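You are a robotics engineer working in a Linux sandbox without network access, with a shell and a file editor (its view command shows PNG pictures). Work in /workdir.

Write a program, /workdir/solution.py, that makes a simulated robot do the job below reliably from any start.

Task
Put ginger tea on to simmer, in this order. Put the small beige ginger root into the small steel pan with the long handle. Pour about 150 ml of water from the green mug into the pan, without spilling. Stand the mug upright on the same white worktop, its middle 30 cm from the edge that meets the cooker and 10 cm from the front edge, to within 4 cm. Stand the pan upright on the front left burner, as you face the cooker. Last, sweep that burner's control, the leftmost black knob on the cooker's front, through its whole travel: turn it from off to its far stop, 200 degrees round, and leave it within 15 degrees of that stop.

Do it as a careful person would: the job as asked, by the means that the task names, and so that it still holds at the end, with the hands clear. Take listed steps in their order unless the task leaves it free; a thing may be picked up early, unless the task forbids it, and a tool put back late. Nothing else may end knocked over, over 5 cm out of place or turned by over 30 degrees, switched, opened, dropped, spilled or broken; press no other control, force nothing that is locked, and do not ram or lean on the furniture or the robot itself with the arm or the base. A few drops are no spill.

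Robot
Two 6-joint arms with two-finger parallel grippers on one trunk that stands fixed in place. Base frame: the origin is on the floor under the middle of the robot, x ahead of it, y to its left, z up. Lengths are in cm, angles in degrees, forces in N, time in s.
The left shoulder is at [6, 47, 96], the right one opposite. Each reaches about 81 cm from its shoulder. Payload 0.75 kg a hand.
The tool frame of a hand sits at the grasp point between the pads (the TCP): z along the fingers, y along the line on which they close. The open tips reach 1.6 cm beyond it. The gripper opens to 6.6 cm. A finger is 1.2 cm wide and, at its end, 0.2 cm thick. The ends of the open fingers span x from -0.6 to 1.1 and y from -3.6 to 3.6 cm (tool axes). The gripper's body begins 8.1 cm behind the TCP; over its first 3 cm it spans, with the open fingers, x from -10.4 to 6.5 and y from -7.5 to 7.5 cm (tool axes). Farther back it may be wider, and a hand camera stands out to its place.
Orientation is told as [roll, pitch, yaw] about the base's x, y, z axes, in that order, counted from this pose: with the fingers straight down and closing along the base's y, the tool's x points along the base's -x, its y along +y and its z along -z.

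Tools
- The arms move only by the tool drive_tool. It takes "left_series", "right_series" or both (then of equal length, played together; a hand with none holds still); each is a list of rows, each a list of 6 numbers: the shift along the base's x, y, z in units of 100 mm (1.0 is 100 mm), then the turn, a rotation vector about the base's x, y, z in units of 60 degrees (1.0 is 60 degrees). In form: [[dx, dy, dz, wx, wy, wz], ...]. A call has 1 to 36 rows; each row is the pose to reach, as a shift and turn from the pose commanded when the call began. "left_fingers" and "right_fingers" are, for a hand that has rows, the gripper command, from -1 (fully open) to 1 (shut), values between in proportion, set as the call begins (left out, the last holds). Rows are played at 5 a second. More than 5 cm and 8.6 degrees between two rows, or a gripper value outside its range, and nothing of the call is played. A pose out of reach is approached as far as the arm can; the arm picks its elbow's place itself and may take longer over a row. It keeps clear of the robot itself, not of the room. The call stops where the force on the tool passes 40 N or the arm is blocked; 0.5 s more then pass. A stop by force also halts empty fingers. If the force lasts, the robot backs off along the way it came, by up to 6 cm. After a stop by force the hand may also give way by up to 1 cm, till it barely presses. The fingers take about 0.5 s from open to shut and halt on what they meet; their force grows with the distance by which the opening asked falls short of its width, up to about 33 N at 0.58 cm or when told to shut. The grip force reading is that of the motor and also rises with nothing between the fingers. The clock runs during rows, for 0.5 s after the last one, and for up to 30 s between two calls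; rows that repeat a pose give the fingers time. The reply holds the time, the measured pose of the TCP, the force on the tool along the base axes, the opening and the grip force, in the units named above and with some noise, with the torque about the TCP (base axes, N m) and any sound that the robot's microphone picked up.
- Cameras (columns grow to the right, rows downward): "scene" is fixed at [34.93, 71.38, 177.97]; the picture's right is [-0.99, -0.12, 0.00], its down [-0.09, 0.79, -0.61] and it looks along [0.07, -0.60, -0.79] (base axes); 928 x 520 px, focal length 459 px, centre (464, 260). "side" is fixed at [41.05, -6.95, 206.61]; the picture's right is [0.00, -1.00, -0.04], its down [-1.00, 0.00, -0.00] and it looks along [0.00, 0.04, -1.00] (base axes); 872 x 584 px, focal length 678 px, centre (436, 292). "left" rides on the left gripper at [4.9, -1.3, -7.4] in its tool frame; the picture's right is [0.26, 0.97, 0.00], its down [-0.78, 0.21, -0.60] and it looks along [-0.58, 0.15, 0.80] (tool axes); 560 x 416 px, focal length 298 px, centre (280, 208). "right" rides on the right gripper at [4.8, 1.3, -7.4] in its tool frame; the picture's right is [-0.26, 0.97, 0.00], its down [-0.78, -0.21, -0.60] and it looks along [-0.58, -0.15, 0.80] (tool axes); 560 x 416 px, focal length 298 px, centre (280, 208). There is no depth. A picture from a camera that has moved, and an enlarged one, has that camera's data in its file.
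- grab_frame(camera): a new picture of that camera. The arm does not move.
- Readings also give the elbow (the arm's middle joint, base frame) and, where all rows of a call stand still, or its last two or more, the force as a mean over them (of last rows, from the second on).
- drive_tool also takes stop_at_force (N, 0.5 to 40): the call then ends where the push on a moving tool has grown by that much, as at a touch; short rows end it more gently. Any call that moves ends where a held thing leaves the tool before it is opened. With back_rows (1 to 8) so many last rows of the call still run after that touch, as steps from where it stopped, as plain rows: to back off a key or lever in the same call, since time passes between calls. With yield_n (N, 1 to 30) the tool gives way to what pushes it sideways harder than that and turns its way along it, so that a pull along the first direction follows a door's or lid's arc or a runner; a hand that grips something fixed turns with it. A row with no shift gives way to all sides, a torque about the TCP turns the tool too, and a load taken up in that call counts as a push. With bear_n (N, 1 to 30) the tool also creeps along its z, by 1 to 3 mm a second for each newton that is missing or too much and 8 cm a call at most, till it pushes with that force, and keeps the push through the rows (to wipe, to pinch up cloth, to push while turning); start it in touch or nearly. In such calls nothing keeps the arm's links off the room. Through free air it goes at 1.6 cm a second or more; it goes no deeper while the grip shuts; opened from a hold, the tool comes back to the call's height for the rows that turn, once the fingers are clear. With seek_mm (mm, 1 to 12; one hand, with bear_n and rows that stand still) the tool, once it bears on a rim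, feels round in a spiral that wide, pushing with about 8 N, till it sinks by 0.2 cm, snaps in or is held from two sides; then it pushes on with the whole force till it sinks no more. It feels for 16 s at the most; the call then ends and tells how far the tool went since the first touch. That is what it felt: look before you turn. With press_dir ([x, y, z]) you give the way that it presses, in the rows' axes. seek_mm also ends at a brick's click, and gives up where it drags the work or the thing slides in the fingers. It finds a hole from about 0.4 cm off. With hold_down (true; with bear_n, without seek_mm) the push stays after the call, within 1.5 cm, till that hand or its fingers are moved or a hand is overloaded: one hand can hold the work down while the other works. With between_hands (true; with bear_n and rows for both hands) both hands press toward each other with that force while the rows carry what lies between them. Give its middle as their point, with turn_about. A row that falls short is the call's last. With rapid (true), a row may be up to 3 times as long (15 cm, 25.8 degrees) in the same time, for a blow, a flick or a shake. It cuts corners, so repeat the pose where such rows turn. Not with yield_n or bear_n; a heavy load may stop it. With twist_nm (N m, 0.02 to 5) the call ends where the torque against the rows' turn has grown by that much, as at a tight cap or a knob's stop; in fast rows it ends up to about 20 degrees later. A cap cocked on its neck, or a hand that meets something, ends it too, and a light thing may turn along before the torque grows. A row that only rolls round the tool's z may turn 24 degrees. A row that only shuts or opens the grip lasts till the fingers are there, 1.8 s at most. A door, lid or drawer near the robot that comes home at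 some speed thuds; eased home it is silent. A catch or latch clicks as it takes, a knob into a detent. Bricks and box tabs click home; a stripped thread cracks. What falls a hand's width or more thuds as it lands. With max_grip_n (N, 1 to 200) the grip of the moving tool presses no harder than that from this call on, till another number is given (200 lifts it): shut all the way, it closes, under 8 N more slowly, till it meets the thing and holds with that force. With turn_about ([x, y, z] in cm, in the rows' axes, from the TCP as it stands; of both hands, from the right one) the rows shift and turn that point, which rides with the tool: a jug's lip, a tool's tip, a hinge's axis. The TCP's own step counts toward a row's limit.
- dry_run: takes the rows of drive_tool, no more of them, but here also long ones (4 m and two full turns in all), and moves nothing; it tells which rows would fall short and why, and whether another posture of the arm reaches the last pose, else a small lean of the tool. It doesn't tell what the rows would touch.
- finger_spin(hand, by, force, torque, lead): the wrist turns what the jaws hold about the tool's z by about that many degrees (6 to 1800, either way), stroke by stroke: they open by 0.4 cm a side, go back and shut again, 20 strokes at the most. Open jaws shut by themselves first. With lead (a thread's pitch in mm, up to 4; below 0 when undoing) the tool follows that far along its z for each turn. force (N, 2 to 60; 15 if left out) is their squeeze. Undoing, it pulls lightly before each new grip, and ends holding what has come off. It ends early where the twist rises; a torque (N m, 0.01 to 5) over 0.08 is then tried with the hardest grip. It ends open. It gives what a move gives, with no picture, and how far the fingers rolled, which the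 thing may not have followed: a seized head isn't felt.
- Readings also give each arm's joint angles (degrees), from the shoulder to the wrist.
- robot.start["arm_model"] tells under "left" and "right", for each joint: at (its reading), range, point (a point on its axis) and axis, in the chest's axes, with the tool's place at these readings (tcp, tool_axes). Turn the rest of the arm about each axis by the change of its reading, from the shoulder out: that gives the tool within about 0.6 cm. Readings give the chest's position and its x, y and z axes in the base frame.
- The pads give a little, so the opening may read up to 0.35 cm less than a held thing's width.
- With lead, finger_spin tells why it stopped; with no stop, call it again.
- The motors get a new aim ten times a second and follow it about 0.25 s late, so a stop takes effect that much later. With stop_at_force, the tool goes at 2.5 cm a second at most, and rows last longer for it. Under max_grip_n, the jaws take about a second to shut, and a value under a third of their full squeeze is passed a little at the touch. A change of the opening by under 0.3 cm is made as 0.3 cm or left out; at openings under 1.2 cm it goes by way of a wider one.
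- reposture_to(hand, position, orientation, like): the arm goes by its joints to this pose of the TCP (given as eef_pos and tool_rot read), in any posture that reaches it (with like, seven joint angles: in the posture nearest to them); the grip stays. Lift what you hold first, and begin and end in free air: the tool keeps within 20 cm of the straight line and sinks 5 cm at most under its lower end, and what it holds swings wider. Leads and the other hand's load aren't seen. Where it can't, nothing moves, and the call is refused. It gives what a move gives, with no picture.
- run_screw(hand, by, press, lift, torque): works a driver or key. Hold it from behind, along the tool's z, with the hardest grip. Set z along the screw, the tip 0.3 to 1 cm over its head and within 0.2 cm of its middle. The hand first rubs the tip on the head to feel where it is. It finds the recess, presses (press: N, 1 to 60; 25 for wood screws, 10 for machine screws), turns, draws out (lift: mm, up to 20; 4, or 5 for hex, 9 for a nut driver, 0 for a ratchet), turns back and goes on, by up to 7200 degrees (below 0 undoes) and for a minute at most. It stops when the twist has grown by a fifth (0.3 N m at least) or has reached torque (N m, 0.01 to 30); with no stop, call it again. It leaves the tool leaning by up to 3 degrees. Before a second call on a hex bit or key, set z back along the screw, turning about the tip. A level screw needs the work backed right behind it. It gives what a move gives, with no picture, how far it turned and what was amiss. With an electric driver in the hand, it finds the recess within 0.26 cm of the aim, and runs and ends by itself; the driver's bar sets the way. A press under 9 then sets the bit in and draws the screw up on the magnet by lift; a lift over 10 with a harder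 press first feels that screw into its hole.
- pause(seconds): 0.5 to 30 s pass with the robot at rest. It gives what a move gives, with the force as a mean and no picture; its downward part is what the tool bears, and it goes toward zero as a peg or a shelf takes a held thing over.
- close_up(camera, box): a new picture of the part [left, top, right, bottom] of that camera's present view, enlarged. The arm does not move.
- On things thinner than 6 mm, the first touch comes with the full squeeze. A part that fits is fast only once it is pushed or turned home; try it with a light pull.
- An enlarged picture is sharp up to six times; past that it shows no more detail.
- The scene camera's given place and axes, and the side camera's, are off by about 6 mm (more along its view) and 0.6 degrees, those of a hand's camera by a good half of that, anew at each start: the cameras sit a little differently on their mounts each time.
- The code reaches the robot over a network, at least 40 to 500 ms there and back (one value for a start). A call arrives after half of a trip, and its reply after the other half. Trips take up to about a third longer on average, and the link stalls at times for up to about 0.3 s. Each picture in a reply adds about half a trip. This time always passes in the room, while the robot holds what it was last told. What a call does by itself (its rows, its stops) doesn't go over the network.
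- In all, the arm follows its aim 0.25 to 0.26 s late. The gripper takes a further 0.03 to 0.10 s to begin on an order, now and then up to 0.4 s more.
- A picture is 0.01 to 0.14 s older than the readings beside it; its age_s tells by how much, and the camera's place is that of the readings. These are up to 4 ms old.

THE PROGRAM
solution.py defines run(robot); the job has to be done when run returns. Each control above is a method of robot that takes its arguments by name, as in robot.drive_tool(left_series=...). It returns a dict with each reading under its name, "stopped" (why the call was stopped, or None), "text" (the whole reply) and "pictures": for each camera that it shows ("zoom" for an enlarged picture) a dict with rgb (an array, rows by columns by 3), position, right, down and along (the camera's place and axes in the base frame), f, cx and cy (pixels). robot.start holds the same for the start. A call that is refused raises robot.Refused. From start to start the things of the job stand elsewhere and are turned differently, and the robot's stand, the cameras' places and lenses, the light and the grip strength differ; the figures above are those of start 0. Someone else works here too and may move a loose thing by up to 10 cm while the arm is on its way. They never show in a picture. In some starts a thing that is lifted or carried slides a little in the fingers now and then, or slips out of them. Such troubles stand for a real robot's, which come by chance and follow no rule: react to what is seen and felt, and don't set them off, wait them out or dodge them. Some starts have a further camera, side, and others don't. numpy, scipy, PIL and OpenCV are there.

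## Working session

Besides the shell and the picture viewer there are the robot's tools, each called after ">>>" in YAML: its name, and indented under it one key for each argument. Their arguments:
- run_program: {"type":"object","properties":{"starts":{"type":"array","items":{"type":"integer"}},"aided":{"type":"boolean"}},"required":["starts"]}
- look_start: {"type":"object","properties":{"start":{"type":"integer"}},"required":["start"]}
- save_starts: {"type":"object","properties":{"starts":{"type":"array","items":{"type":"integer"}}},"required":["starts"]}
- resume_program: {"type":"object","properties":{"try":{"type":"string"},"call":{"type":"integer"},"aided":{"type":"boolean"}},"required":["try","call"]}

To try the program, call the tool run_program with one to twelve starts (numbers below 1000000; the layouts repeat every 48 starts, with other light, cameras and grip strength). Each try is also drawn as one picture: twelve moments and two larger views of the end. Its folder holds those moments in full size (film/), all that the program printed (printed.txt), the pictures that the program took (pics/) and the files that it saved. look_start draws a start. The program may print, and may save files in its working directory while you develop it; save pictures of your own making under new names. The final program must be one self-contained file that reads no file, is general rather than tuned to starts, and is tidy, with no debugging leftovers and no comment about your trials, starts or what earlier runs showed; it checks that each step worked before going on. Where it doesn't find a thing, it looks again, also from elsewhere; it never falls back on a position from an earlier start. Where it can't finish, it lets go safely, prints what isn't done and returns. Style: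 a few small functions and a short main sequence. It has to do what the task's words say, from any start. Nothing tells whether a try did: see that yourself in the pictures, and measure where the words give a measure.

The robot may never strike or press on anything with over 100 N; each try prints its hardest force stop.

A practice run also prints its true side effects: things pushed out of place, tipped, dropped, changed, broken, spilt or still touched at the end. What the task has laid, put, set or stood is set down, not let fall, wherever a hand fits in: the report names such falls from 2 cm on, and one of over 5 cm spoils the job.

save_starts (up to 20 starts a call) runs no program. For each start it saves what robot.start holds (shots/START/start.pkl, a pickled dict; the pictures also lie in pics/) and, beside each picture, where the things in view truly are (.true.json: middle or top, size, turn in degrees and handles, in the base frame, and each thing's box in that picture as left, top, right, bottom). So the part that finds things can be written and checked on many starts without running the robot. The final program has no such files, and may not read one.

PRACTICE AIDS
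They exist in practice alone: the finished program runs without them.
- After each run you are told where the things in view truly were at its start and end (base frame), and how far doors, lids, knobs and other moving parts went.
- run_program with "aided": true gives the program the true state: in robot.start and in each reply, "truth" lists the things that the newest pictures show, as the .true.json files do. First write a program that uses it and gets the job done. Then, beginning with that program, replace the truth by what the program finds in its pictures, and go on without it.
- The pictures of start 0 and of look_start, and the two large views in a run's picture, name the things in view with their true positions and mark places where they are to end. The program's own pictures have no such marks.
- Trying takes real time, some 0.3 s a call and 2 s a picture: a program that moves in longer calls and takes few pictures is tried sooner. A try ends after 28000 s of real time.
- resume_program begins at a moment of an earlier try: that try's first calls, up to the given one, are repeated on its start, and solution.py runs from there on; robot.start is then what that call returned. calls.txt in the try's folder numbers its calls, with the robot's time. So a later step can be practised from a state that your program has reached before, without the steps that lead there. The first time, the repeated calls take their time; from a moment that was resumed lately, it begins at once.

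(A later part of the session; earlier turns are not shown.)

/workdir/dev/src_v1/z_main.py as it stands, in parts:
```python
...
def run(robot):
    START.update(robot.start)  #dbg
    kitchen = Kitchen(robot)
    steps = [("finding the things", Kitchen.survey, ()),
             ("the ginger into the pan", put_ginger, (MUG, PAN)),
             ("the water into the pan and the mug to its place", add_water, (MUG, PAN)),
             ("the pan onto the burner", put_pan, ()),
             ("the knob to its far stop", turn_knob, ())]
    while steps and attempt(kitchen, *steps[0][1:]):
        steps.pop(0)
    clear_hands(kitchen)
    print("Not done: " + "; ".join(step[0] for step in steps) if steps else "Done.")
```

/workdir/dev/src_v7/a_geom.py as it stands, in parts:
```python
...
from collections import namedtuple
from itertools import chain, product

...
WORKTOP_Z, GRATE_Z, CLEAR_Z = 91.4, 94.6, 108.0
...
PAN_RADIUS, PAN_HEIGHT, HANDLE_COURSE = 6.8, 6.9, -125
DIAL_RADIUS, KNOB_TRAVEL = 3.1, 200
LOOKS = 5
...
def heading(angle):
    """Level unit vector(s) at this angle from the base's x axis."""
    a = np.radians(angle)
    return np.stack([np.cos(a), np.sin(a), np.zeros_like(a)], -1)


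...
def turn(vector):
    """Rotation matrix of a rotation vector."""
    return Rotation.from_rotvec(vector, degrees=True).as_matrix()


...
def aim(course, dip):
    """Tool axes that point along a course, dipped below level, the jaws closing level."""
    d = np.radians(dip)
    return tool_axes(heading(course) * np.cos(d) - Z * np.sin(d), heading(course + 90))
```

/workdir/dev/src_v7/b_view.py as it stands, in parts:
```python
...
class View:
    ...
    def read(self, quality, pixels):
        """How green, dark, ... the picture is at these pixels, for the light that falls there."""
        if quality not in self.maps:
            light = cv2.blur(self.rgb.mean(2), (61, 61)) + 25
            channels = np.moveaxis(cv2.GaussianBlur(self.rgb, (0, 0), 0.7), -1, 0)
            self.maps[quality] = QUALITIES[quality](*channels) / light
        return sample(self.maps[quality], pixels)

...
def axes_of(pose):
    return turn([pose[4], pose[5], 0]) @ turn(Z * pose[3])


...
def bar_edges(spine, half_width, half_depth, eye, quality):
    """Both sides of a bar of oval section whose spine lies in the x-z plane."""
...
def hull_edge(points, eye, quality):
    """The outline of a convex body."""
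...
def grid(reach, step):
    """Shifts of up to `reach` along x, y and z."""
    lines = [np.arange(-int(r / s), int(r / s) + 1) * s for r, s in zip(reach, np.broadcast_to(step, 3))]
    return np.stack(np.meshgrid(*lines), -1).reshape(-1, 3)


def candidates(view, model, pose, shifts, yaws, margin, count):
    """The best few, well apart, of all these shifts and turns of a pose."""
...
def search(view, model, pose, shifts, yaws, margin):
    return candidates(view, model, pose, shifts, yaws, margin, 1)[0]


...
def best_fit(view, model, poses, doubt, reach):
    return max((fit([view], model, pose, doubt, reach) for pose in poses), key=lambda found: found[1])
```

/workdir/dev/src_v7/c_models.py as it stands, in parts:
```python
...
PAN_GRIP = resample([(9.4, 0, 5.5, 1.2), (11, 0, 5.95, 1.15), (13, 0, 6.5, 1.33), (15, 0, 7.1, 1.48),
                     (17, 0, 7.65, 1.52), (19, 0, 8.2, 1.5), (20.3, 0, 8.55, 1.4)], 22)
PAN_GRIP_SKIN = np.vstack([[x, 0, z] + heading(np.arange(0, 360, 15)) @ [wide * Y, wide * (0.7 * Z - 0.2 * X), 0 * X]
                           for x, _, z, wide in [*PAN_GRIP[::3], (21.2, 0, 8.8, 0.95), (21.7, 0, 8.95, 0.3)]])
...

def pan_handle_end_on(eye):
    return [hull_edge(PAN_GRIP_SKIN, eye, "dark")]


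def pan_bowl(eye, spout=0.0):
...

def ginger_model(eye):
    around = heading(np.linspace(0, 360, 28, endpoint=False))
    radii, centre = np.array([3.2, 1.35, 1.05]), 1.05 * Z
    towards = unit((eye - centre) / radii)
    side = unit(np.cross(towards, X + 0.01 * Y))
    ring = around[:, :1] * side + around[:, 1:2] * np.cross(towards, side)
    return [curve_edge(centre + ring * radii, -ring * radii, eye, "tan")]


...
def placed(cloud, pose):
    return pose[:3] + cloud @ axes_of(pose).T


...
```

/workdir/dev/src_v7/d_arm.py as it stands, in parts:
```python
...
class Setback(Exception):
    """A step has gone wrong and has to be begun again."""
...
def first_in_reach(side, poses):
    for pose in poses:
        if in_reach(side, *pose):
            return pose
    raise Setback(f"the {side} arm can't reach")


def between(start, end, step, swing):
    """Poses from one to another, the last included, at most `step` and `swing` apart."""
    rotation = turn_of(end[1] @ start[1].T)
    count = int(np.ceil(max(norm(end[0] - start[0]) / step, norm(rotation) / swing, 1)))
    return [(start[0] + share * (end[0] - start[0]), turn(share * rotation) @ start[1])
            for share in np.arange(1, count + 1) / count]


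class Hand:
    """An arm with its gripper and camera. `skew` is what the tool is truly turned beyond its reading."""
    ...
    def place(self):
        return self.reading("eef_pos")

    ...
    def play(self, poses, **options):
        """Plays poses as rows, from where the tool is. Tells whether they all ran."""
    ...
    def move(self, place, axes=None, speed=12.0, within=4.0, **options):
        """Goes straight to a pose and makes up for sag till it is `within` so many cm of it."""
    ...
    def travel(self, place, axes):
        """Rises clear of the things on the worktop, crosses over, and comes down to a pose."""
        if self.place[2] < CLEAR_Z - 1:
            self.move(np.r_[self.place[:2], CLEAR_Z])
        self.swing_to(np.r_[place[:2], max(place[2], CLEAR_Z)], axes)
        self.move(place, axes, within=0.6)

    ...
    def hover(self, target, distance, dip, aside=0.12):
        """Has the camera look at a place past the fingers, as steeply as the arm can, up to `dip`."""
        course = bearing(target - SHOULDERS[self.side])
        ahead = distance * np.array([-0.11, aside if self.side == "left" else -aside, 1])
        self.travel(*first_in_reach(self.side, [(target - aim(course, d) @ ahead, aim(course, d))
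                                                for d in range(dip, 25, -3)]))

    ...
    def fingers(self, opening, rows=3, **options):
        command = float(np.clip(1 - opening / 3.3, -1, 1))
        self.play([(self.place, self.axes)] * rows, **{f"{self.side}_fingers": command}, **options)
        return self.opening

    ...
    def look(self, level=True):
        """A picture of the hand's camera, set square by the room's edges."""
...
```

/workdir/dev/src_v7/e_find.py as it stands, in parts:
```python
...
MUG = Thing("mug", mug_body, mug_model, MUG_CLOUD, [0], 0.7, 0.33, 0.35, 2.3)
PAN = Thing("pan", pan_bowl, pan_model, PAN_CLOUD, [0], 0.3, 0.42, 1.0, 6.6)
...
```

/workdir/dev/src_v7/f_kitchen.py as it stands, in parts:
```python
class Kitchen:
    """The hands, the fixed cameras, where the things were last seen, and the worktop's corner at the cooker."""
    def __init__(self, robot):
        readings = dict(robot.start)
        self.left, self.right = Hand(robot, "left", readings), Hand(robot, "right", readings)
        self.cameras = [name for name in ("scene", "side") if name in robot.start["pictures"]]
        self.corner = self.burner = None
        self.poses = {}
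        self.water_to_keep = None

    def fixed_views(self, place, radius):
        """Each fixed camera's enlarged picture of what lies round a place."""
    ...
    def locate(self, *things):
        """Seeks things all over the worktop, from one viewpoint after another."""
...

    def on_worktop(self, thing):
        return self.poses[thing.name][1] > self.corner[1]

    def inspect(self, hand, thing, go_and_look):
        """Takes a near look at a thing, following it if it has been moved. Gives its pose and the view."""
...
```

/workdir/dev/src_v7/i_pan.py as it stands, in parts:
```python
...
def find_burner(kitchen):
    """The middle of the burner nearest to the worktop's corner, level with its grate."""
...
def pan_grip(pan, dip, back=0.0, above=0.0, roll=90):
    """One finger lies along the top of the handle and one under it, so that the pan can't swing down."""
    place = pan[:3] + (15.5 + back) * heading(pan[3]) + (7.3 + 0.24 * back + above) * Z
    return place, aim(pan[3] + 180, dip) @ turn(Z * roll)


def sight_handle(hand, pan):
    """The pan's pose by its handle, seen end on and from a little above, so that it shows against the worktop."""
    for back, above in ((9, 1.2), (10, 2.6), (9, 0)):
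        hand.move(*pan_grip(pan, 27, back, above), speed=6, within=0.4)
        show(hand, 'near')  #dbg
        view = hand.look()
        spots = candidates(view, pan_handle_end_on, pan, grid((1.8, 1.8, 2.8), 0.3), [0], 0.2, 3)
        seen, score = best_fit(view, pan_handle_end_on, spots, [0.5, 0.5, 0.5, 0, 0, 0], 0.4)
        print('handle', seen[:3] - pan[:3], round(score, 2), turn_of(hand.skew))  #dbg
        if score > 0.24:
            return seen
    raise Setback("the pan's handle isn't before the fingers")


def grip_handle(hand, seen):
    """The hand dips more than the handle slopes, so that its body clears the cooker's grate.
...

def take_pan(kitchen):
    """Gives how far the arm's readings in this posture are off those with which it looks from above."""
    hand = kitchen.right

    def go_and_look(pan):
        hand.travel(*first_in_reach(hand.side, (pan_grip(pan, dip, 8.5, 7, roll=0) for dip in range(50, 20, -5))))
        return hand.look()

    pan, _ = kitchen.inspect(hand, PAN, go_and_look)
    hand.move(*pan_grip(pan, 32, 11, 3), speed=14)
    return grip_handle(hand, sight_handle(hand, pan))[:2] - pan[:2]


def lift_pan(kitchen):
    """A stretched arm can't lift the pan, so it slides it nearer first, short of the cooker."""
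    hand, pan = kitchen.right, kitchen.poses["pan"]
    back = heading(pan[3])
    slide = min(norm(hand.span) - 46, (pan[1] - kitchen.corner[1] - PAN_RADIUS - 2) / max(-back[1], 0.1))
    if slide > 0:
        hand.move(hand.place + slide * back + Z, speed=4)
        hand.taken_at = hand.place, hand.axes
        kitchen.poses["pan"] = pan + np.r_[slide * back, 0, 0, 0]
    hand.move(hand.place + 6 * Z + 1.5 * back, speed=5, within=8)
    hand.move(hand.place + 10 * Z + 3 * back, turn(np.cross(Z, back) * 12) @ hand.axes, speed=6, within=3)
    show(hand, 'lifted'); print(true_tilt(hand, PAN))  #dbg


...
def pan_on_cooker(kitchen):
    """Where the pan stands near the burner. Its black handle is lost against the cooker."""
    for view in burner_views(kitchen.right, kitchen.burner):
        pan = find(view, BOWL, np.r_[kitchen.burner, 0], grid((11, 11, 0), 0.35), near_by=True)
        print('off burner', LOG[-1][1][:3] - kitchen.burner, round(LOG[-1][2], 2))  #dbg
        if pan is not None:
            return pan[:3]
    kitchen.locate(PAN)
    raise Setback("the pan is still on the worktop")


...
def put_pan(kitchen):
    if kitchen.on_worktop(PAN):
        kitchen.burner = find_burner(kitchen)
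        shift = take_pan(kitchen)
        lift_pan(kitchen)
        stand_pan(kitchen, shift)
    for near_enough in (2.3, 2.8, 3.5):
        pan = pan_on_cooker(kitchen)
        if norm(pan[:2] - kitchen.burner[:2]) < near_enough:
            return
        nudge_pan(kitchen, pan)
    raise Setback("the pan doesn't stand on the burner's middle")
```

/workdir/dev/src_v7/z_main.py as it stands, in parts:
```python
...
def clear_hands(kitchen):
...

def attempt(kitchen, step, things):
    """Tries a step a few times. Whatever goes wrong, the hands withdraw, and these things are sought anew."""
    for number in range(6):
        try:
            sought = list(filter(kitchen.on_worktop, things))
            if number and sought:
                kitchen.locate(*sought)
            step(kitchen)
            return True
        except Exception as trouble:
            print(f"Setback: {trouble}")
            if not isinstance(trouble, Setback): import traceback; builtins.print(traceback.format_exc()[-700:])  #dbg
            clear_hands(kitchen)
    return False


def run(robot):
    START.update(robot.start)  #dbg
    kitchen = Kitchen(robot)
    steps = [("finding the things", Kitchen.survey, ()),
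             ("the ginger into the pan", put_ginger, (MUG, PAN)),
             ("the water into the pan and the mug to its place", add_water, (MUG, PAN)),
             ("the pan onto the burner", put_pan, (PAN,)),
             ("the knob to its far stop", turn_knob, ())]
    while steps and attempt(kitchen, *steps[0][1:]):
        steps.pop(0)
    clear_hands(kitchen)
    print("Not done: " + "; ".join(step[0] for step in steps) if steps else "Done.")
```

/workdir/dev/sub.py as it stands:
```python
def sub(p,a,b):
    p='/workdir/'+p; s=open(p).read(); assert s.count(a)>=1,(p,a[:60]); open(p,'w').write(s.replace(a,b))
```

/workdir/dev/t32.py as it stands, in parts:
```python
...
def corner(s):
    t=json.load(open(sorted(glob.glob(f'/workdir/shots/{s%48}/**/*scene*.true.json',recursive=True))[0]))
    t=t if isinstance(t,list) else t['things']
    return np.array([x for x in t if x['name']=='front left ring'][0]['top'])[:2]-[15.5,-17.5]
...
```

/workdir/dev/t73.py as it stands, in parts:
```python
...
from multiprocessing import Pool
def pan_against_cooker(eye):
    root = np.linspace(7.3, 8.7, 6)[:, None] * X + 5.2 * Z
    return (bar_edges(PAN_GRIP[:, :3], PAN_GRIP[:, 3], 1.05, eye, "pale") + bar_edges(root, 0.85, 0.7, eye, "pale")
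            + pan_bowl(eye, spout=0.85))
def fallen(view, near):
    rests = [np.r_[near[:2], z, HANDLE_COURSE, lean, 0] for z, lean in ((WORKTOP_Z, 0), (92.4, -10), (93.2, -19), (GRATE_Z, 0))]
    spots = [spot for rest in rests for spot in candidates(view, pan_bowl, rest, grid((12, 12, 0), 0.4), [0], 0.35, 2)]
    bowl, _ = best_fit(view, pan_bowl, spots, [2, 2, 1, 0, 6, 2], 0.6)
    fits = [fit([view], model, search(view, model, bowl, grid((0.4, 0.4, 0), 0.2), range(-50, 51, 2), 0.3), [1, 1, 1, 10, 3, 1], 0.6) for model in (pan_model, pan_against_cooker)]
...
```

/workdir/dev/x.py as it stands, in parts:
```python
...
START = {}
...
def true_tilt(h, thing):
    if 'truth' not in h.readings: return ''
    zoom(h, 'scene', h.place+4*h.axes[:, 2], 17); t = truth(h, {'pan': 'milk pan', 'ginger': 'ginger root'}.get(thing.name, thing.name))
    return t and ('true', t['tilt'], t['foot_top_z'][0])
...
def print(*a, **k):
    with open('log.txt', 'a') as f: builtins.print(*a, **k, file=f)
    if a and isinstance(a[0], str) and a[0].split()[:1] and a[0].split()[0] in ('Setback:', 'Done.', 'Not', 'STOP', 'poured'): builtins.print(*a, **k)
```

```bash
cd /workdir/dev && cat > ed.py <<'E'
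from sub import sub
sub('src/c_models.py','''def pan_handle_end_on(eye):
    return [hull_edge(PAN_GRIP_SKIN, eye, "dark")]
''','''def pan_handle_end_on(eye, shade):
    return [hull_edge(PAN_GRIP_SKIN, eye, shade)]
''')
sub('src/c_models.py','''def ginger_model(eye):''','''def pan_against_cooker(eye):
    """The black handle is a little paler than the cooker, and its steel root much so."""
    root = np.linspace(7.3, 8.7, 6)[:, None] * X + 5.2 * Z
    return (bar_edges(PAN_GRIP[:, :3], PAN_GRIP[:, 3], 1.05, eye, "pale") + bar_edges(root, 0.85, 0.7, eye, "pale")
            + pan_bowl(eye, spout=0.85))


def ginger_model(eye):''')
sub('src/a_geom.py','from itertools import','from functools import partial\nfrom itertools import')
sub('src/i_pan.py','''    place = pan[:3] + (15.5 + back) * heading(pan[3]) + (7.3 + 0.24 * back + above) * Z
    return place, aim(pan[3] + 180, dip) @ turn(Z * roll)


def sight_handle(hand, pan):
    """The pan's pose by its handle, seen end on and from a little above, so that it shows against the worktop."""
    for back''','''    place = placed((15.5 + back) * X + (7.3 + 0.24 * back + above) * Z, pan)
    return place, axes_of(pan) @ aim(180, dip) @ turn(Z * roll)


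def face_handle(hand, pan):
    hand.travel(*first_in_reach(hand.side, (pan_grip(pan, dip, 8.5, 7, roll=0) for dip in range(50, 20, -5))))
    return hand.look()


def sight_handle(hand, pan, shade):
    """The pan's pose by its handle, seen end on and from a little above, so that it shows against what lies below."""
    model = partial(pan_handle_end_on, shade=shade)
    hand.move(*pan_grip(pan, 32, 11, 3), speed=14)
    for back''')
sub('src/i_pan.py','''        spots = candidates(view, pan_handle_end_on, pan, grid((1.8, 1.8, 2.8), 0.3), [0], 0.2, 3)
        seen, score = best_fit(view, pan_handle_end_on, spots,''','''        spots = candidates(view, model, pan, grid((1.8, 1.8, 2.8), 0.3), [0], 0.2, 3)
        seen, score = best_fit(view, model, spots,''')
sub('src/i_pan.py','''def take_pan(kitchen):
    """Gives how far the arm's readings in this posture are off those with which it looks from above."""
    hand = kitchen.right

    def go_and_look(pan):
        hand.travel(*first_in_reach(hand.side, (pan_grip(pan, dip, 8.5, 7, roll=0) for dip in range(50, 20, -5))))
        return hand.look()

    pan, _ = kitchen.inspect(hand, PAN, go_and_look)
    hand.move(*pan_grip(pan, 32, 11, 3), speed=14)
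    return grip_handle(hand, sight_handle(hand, pan))[:2] - pan[:2]


def lift_pan(kitchen):
    """A stretched arm can't lift the pan, so it slides it nearer first, short of the cooker."""
    hand, pan = kitchen.right, kitchen.poses["pan"]
    back''','''def slipped_pan(kitchen):
    """The pose of a pan that has come down on the grate or leans on the cooker's edge, or None."""
    hand, (x, y, _) = kitchen.right, kitchen.corner
    rests = [(np.r_[x + 17, y + aside, z, HANDLE_COURSE, lean, 0], grid((9, reach, 0), 0.4))
             for aside, reach, z, lean in ((4, 3, 92.4, -10), (0, 4, 93.2, -19), (-11, 11, GRATE_Z, 0))]
    for aside in (-3, -14):
        hand.hover(kitchen.corner + [17, aside, 0], 29, 80)
        view = hand.look()
        bowls = [bowl for rest, shifts in rests for bowl in candidates(view, pan_bowl, rest, shifts, [0], 0.35, 2)]
        spots = [search(view, pan_against_cooker, bowl, grid((0.4, 0.4, 0), 0.2), range(-50, 51, 2), 0.3)
                 for bowl in bowls]
        pan, score = best_fit(view, pan_against_cooker, spots, [2, 2, 1, 10, 6, 2], 0.6)
        print('slipped', pan - np.r_[x, y, 0, 0, 0, 0], round(score, 2), true_tilt(hand, PAN))  #dbg
        if score > 0.46 and pan[1] < y + PAN_RADIUS:
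            return pan
    return None


def take_pan(kitchen):
    """Gives the pan's pose, and how far the arm's readings at the handle are off those from above."""
    hand = kitchen.right
    pan, shade = slipped_pan(kitchen) if hand.taken_at else None, "pale"
    if pan is None:
        pan, shade = kitchen.inspect(hand, PAN, partial(face_handle, hand))[0], "dark"
    else:
        face_handle(hand, pan)
    return pan, grip_handle(hand, sight_handle(hand, pan, shade))[:2] - pan[:2]


def lift_pan(kitchen, pan):
    """A stretched arm can't lift the pan, so it slides it nearer first, short of the cooker."""
    hand, back = kitchen.right, heading(pan[3])
    XXX''')
sub('src/i_pan.py','''    XXX = heading(pan[3])
''','')
sub('src/i_pan.py','turn(np.cross(Z, back) * 12) @ hand.axes','turn(np.cross(Z, back) * 12 - np.r_[pan[4:], 0]) @ hand.axes')
sub('src/i_pan.py','''    if kitchen.on_worktop(PAN):
        kitchen.burner = find_burner(kitchen)
        shift = take_pan(kitchen)
        lift_pan(kitchen)
''','''    if kitchen.burner is None:
        kitchen.burner = find_burner(kitchen)
    if kitchen.on_worktop(PAN):
        pan, shift = take_pan(kitchen)
        lift_pan(kitchen, pan)
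''')
sub('src/z_main.py','put_pan, (PAN,))','put_pan, ())')
E
python3 ed.py; cd ..; sed -n 1,150p src/i_pan.py | sed -n 20,115p; cat dev/e46.py
```

```text
def pan_grip(pan, dip, back=0.0, above=0.0, roll=90):
    """One finger lies along the top of the handle and one under it, so that the pan can't swing down."""
    place = placed((15.5 + back) * X + (7.3 + 0.24 * back + above) * Z, pan)
    return place, axes_of(pan) @ aim(180, dip) @ turn(Z * roll)


def face_handle(hand, pan):
    hand.travel(*first_in_reach(hand.side, (pan_grip(pan, dip, 8.5, 7, roll=0) for dip in range(50, 20, -5))))
    return hand.look()


def sight_handle(hand, pan, shade):
    """The pan's pose by its handle, seen end on and from a little above, so that it shows against what lies below."""
    model = partial(pan_handle_end_on, shade=shade)
    hand.move(*pan_grip(pan, 32, 11, 3), speed=14)
    for back, above in ((9, 1.2), (10, 2.6), (9, 0)):
        hand.move(*pan_grip(pan, 27, back, above), speed=6, within=0.4)
        show(hand, 'near')  #dbg
        view = hand.look()
        spots = candidates(view, model, pan, grid((1.8, 1.8, 2.8), 0.3), [0], 0.2, 3)
        seen, score = best_fit(view, model, spots, [0.5, 0.5, 0.5, 0, 0, 0], 0.4)
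        print('handle', seen[:3] - pan[:3], round(score, 2), turn_of(hand.skew))  #dbg
        if score > 0.24:
            return seen
    raise Setback("the pan's handle isn't before the fingers")


def grip_handle(hand, seen):
    """The hand dips more than the handle slopes, so that its body clears the cooker's grate.

    Fingers that shut too far are on the handle's flank and try beside it. Gives the pan's pose as gripped.
    """
    poses = [seen + np.r_[aside * heading(seen[3] + 90), 0, 0, 0] for aside in (0.7, 1.5, -0.1, 0.7)]
    for back in (8, 2):
        hand.move(*pan_grip(poses[0], 27, back), speed=5, within=0.4)
    for pan in poses:
        hand.move(*pan_grip(pan, 27), speed=3)
        print('at handle', hand.place - pan_grip(pan, 27)[0], hand.reading('wrist_force'))  #dbg
        hand.grasp(PAN, pan, 200)
        show(hand, 'grip'); print(true_tilt(hand, PAN))  #dbg
        if hand.opening > 2.1 or pan is poses[-1]:
            return pan
        hand.fingers(6.6)


def slipped_pan(kitchen):
    """The pose of a pan that has come down on the grate or leans on the cooker's edge, or None."""
    hand, (x, y, _) = kitchen.right, kitchen.corner
    rests = [(np.r_[x + 17, y + aside, z, HANDLE_COURSE, lean, 0], grid((9, reach, 0), 0.4))
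             for aside, reach, z, lean in ((4, 3, 92.4, -10), (0, 4, 93.2, -19), (-11, 11, GRATE_Z, 0))]
    for aside in (-3, -14):
        hand.hover(kitchen.corner + [17, aside, 0], 29, 80)
        view = hand.look()
        bowls = [bowl for rest, shifts in rests for bowl in candidates(view, pan_bowl, rest, shifts, [0], 0.35, 2)]
        spots = [search(view, pan_against_cooker, bowl, grid((0.4, 0.4, 0), 0.2), range(-50, 51, 2), 0.3)
                 for bowl in bowls]
        pan, score = best_fit(view, pan_against_cooker, spots, [2, 2, 1, 10, 6, 2], 0.6)
        print('slipped', pan - np.r_[x, y, 0, 0, 0, 0], round(score, 2), true_tilt(hand, PAN))  #dbg
        if score > 0.46 and pan[1] < y + PAN_RADIUS:
            return pan
    return None


def take_pan(kitchen):
    """Gives the pan's pose, and how far the arm's readings at the handle are off those from above."""
    hand = kitchen.right
    pan, shade = slipped_pan(kitchen) if hand.taken_at else None, "pale"
    if pan is None:
        pan, shade = kitchen.inspect(hand, PAN, partial(face_handle, hand))[0], "dark"
    else:
        face_handle(hand, pan)
    return pan, grip_handle(hand, sight_handle(hand, pan, shade))[:2] - pan[:2]


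def lift_pan(kitchen, pan):
    """A stretched arm can't lift the pan, so it slides it nearer first, short of the cooker."""
    hand, back = kitchen.right, heading(pan[3])
    slide = min(norm(hand.span) - 46, (pan[1] - kitchen.corner[1] - PAN_RADIUS - 2) / max(-back[1], 0.1))
    if slide > 0:
        hand.move(hand.place + slide * back + Z, speed=4)
        hand.taken_at = hand.place, hand.axes
        kitchen.poses["pan"] = pan + np.r_[slide * back, 0, 0, 0]
    hand.move(hand.place + 6 * Z + 1.5 * back, speed=5, within=8)
    hand.move(hand.place + 10 * Z + 3 * back, turn(np.cross(Z, back) * 12 - np.r_[pan[4:], 0]) @ hand.axes, speed=6, within=3)
    show(hand, 'lifted'); print(true_tilt(hand, PAN))  #dbg


def stand_pan(kitchen, shift):
    """The pan hangs a little nose down from the fingers; it comes level again as it is lowered."""
    hand, goal = kitchen.right, np.r_[kitchen.burner[:2] + shift, GRATE_Z, HANDLE_COURSE, 0, 0]
    hand.set_down(*pan_grip(goal, 15, above=0.4))
    print('down', true_tilt(hand, PAN))  #dbg
    kitchen.poses["pan"] = goal
    hand.let_go(-10 * hand.axes[:, 2])

_move = Hand.move
def dropping(self, place, axes=None, speed=12.0, **k):
    _move(self, place, axes, speed, **k)
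    if speed == 7 and self.load is GINGER and not hasattr(self, 'dropped'):
        self.dropped = 1
        builtins.print('top', self.place, self.reading('wrist_force'))
        self.fingers(self.opening + 0.9, rows=3); self.fingers(0, rows=4, max_grip_n=20)
Hand.move = dropping
def run(robot):
    START.update(robot.start)
    kitchen = Kitchen(robot)
    attempt(kitchen, Kitchen.survey, ())
    attempt(kitchen, put_ginger, (MUG, PAN))
    clear_hands(kitchen)

_approach = ginger_approach
CALLS = []
def ginger_approach(side, ginger, obstacles):
    CALLS.append(1)
    if len(CALLS) == 2 and norm(ginger[:2] - SHOULDERS[side][:2]) < 56:
        sign = 1 if int(ginger[0] * 100) % 2 else -1
        axes, _ = _approach(side, ginger + np.r_[0, 0, 0, 40 * sign, 0, 0], obstacles)
        builtins.print('askew', round(wrap(2 * (bearing(axes[:, 1]) + 90 - ginger[3])) / 2))
        return axes, 5.95
    return _approach(side, ginger, obstacles)
```

```bash
cd /workdir/dev && cat > ed.py <<'E'
from sub import sub
s=open('../src/i_pan.py').read()
a=s.index('def slipped_pan'); b=s.index('def lift_pan')
s=s[:a]+'''def find_slipped_pan(view, corner):
    """The pose of a pan that leans on the cooker's edge or stands on its grate, or None."""
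    spots = []
    for aside, reach, z, lean in PAN_RESTS:
        rest = np.r_[corner[:2] + [17, aside], z, HANDLE_COURSE, lean, 0]
        for bowl in candidates(view, pan_bowl, rest, grid((9, reach, 0), 0.4), [0], 0.35, 2):
            spots.append(search(view, pan_against_cooker, bowl, grid((0.4, 0.4, 0), 0.2), range(-50, 51, 2), 0.3))
    pan, score = best_fit(view, pan_against_cooker, spots, [2, 2, 1, 10, 6, 2], 0.6)
    print('slipped', pan - np.r_[corner[:2], 0, 0, 0, 0], round(score, 2))  #dbg
    return pan if score > 0.46 and pan[1] < corner[1] + PAN_RADIUS else None


def seek_pan(kitchen):
    """Seeks a pan that may have slipped from the fingers, first at the cooker and then on the worktop."""
    if kitchen.pan_stands:
        return
    for aside in (-3, -14):
        kitchen.right.hover(kitchen.corner + [17, aside, 0], 29, 80)
        pan = find_slipped_pan(kitchen.right.look(), kitchen.corner)
        if pan is not None:
            kitchen.poses["pan"] = pan
            return
    kitchen.locate(PAN)


def take_pan(kitchen):
    """Gives how far the arm's readings in this posture are off those with which it looks from above."""
    hand, pan = kitchen.right, kitchen.poses["pan"]
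    if pan[1] > kitchen.corner[1] + PAN_RADIUS:
        pan, _ = kitchen.inspect(hand, PAN, partial(face_handle, hand))
        seen = sight_handle(hand, pan, "dark")
    else:
        face_handle(hand, pan)
        seen = sight_handle(hand, pan, "pale")
    return grip_handle(hand, seen)[:2] - pan[:2]


'''+s[b:]
open('../src/i_pan.py','w').write(s)
sub('src/i_pan.py','def lift_pan(kitchen, pan):','def lift_pan(kitchen):')
sub('src/i_pan.py','''    hand, back = kitchen.right, heading(pan[3])
''','''    hand, pan = kitchen.right, kitchen.poses["pan"]
    back = heading(pan[3])
''')
sub('src/i_pan.py','''    hand.move(hand.place + 10 * Z + 3 * back, turn(np.cross(Z, back) * 12 - np.r_[pan[4:], 0]) @ hand.axes, speed=6, within=3)
''','''    levelled = turn(np.cross(Z, back) * 12 - np.r_[pan[4:], 0]) @ hand.axes
    hand.move(hand.place + 10 * Z + 3 * back, levelled, speed=6, within=3)
''')
sub('src/i_pan.py','''    kitchen.poses["pan"] = goal
''','''    kitchen.pan_stands = True
''')
sub('src/i_pan.py','''    """Where the pan stands near the burner. Its black handle is lost against the cooker."""''','''    """Where the pan stands near the burner, by its bowl."""''')
sub('src/i_pan.py','''    kitchen.locate(PAN)
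    raise Setback("the pan is still on the worktop")''','''    kitchen.pan_stands = False
    raise Setback("the pan doesn't show near the burner")''')
sub('src/i_pan.py','''    if kitchen.on_worktop(PAN):
        pan, shift = take_pan(kitchen)
        lift_pan(kitchen, pan)
''','''    if not kitchen.pan_stands:
        shift = take_pan(kitchen)
        lift_pan(kitchen)
''')
sub('src/f_kitchen.py','''    def on_worktop(self, thing):
        return self.poses[thing.name][1] > self.corner[1]
''','''    def locate_vessels(self):
        self.locate(MUG, PAN)
''')
sub('src/f_kitchen.py','''        self.water_to_keep = None
''','''        self.water_to_keep = None
        self.pan_stands = False
''')
sub('src/a_geom.py','''DIAL_RADIUS, KNOB''','''# How a pan can come to rest at the cooker: how far left of its edge, give or take how much, its height, its lean.
PAN_RESTS = (4, 3, 92.4, -10), (0, 4, 93.2, -19), (-11, 11, GRATE_Z, 0)
DIAL_RADIUS, KNOB''')
sub('src/z_main.py','''def attempt(kitchen, step, things):
    """Tries a step a few times. Whatever goes wrong, the hands withdraw, and these things are sought anew."""''','''def attempt(kitchen, step, look_again):
    """Tries a step a few times. Whatever goes wrong, the hands withdraw, and its things are sought anew."""''')
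sub('src/z_main.py','''            sought = list(filter(kitchen.on_worktop, things))
            if number and sought:
                kitchen.locate(*sought)
''','''            if number and look_again:
                look_again(kitchen)
''')
sub('src/z_main.py','Kitchen.survey, ())','Kitchen.survey, None)')
sub('src/z_main.py','put_ginger, (MUG, PAN))','put_ginger, Kitchen.locate_vessels)')
sub('src/z_main.py','add_water, (MUG, PAN))','add_water, Kitchen.locate_vessels)')
sub('src/z_main.py','put_pan, ())','put_pan, seek_pan)')
sub('src/z_main.py','turn_knob, ())','turn_knob, None)')
E
python3 ed.py; cd ..; cat > dev/e49.py <<'E'

_set_down = Hand.set_down
def dropping(self, place, axes):
    if self.load is PAN and not hasattr(self, 'dropped'):
        self.dropped = 1
        c = KITCHEN[0].corner
        seed = int(abs(sum(START['left_joint angles']) * 977 + sum(START['right_wrist_force']) * 7919 + START['pictures']['scene']['f'] * 131))
        want = c[1] + (11, 3, 0, -3, -6, -13)[seed % 6]
        poses = between((self.place, self.axes), (np.r_[place[:2], self.place[2]], axes), 1.6, 5)
        part = [p for p in poses if p[0][1] + 12.7 - 3 > want]
        if part: self.play(part)
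        self.load = None
        self.fingers(6.6, rows=4); self.move(self.place - 6 * heading(55), speed=10)
        builtins.print('let go for y', want - c[1]); print(true_tilt(self, PAN))
        raise Setback("the pan isn't between the fingers")
    _set_down(self, place, axes)
Hand.set_down = dropping
KITCHEN = []
def run(robot):
    START.update(robot.start)
    kitchen = Kitchen(robot); KITCHEN.append(kitchen)
    attempt(kitchen, Kitchen.survey, None)
    builtins.print(attempt(kitchen, put_pan, seek_pan))
    clear_hands(kitchen)
E
dev/mk.sh && python3 dev/lint.py; dev/mk.sh src/z_main.py dev/e49.py; grep -n "on_worktop" src/*
```

```text
built
1478 lines
built
```

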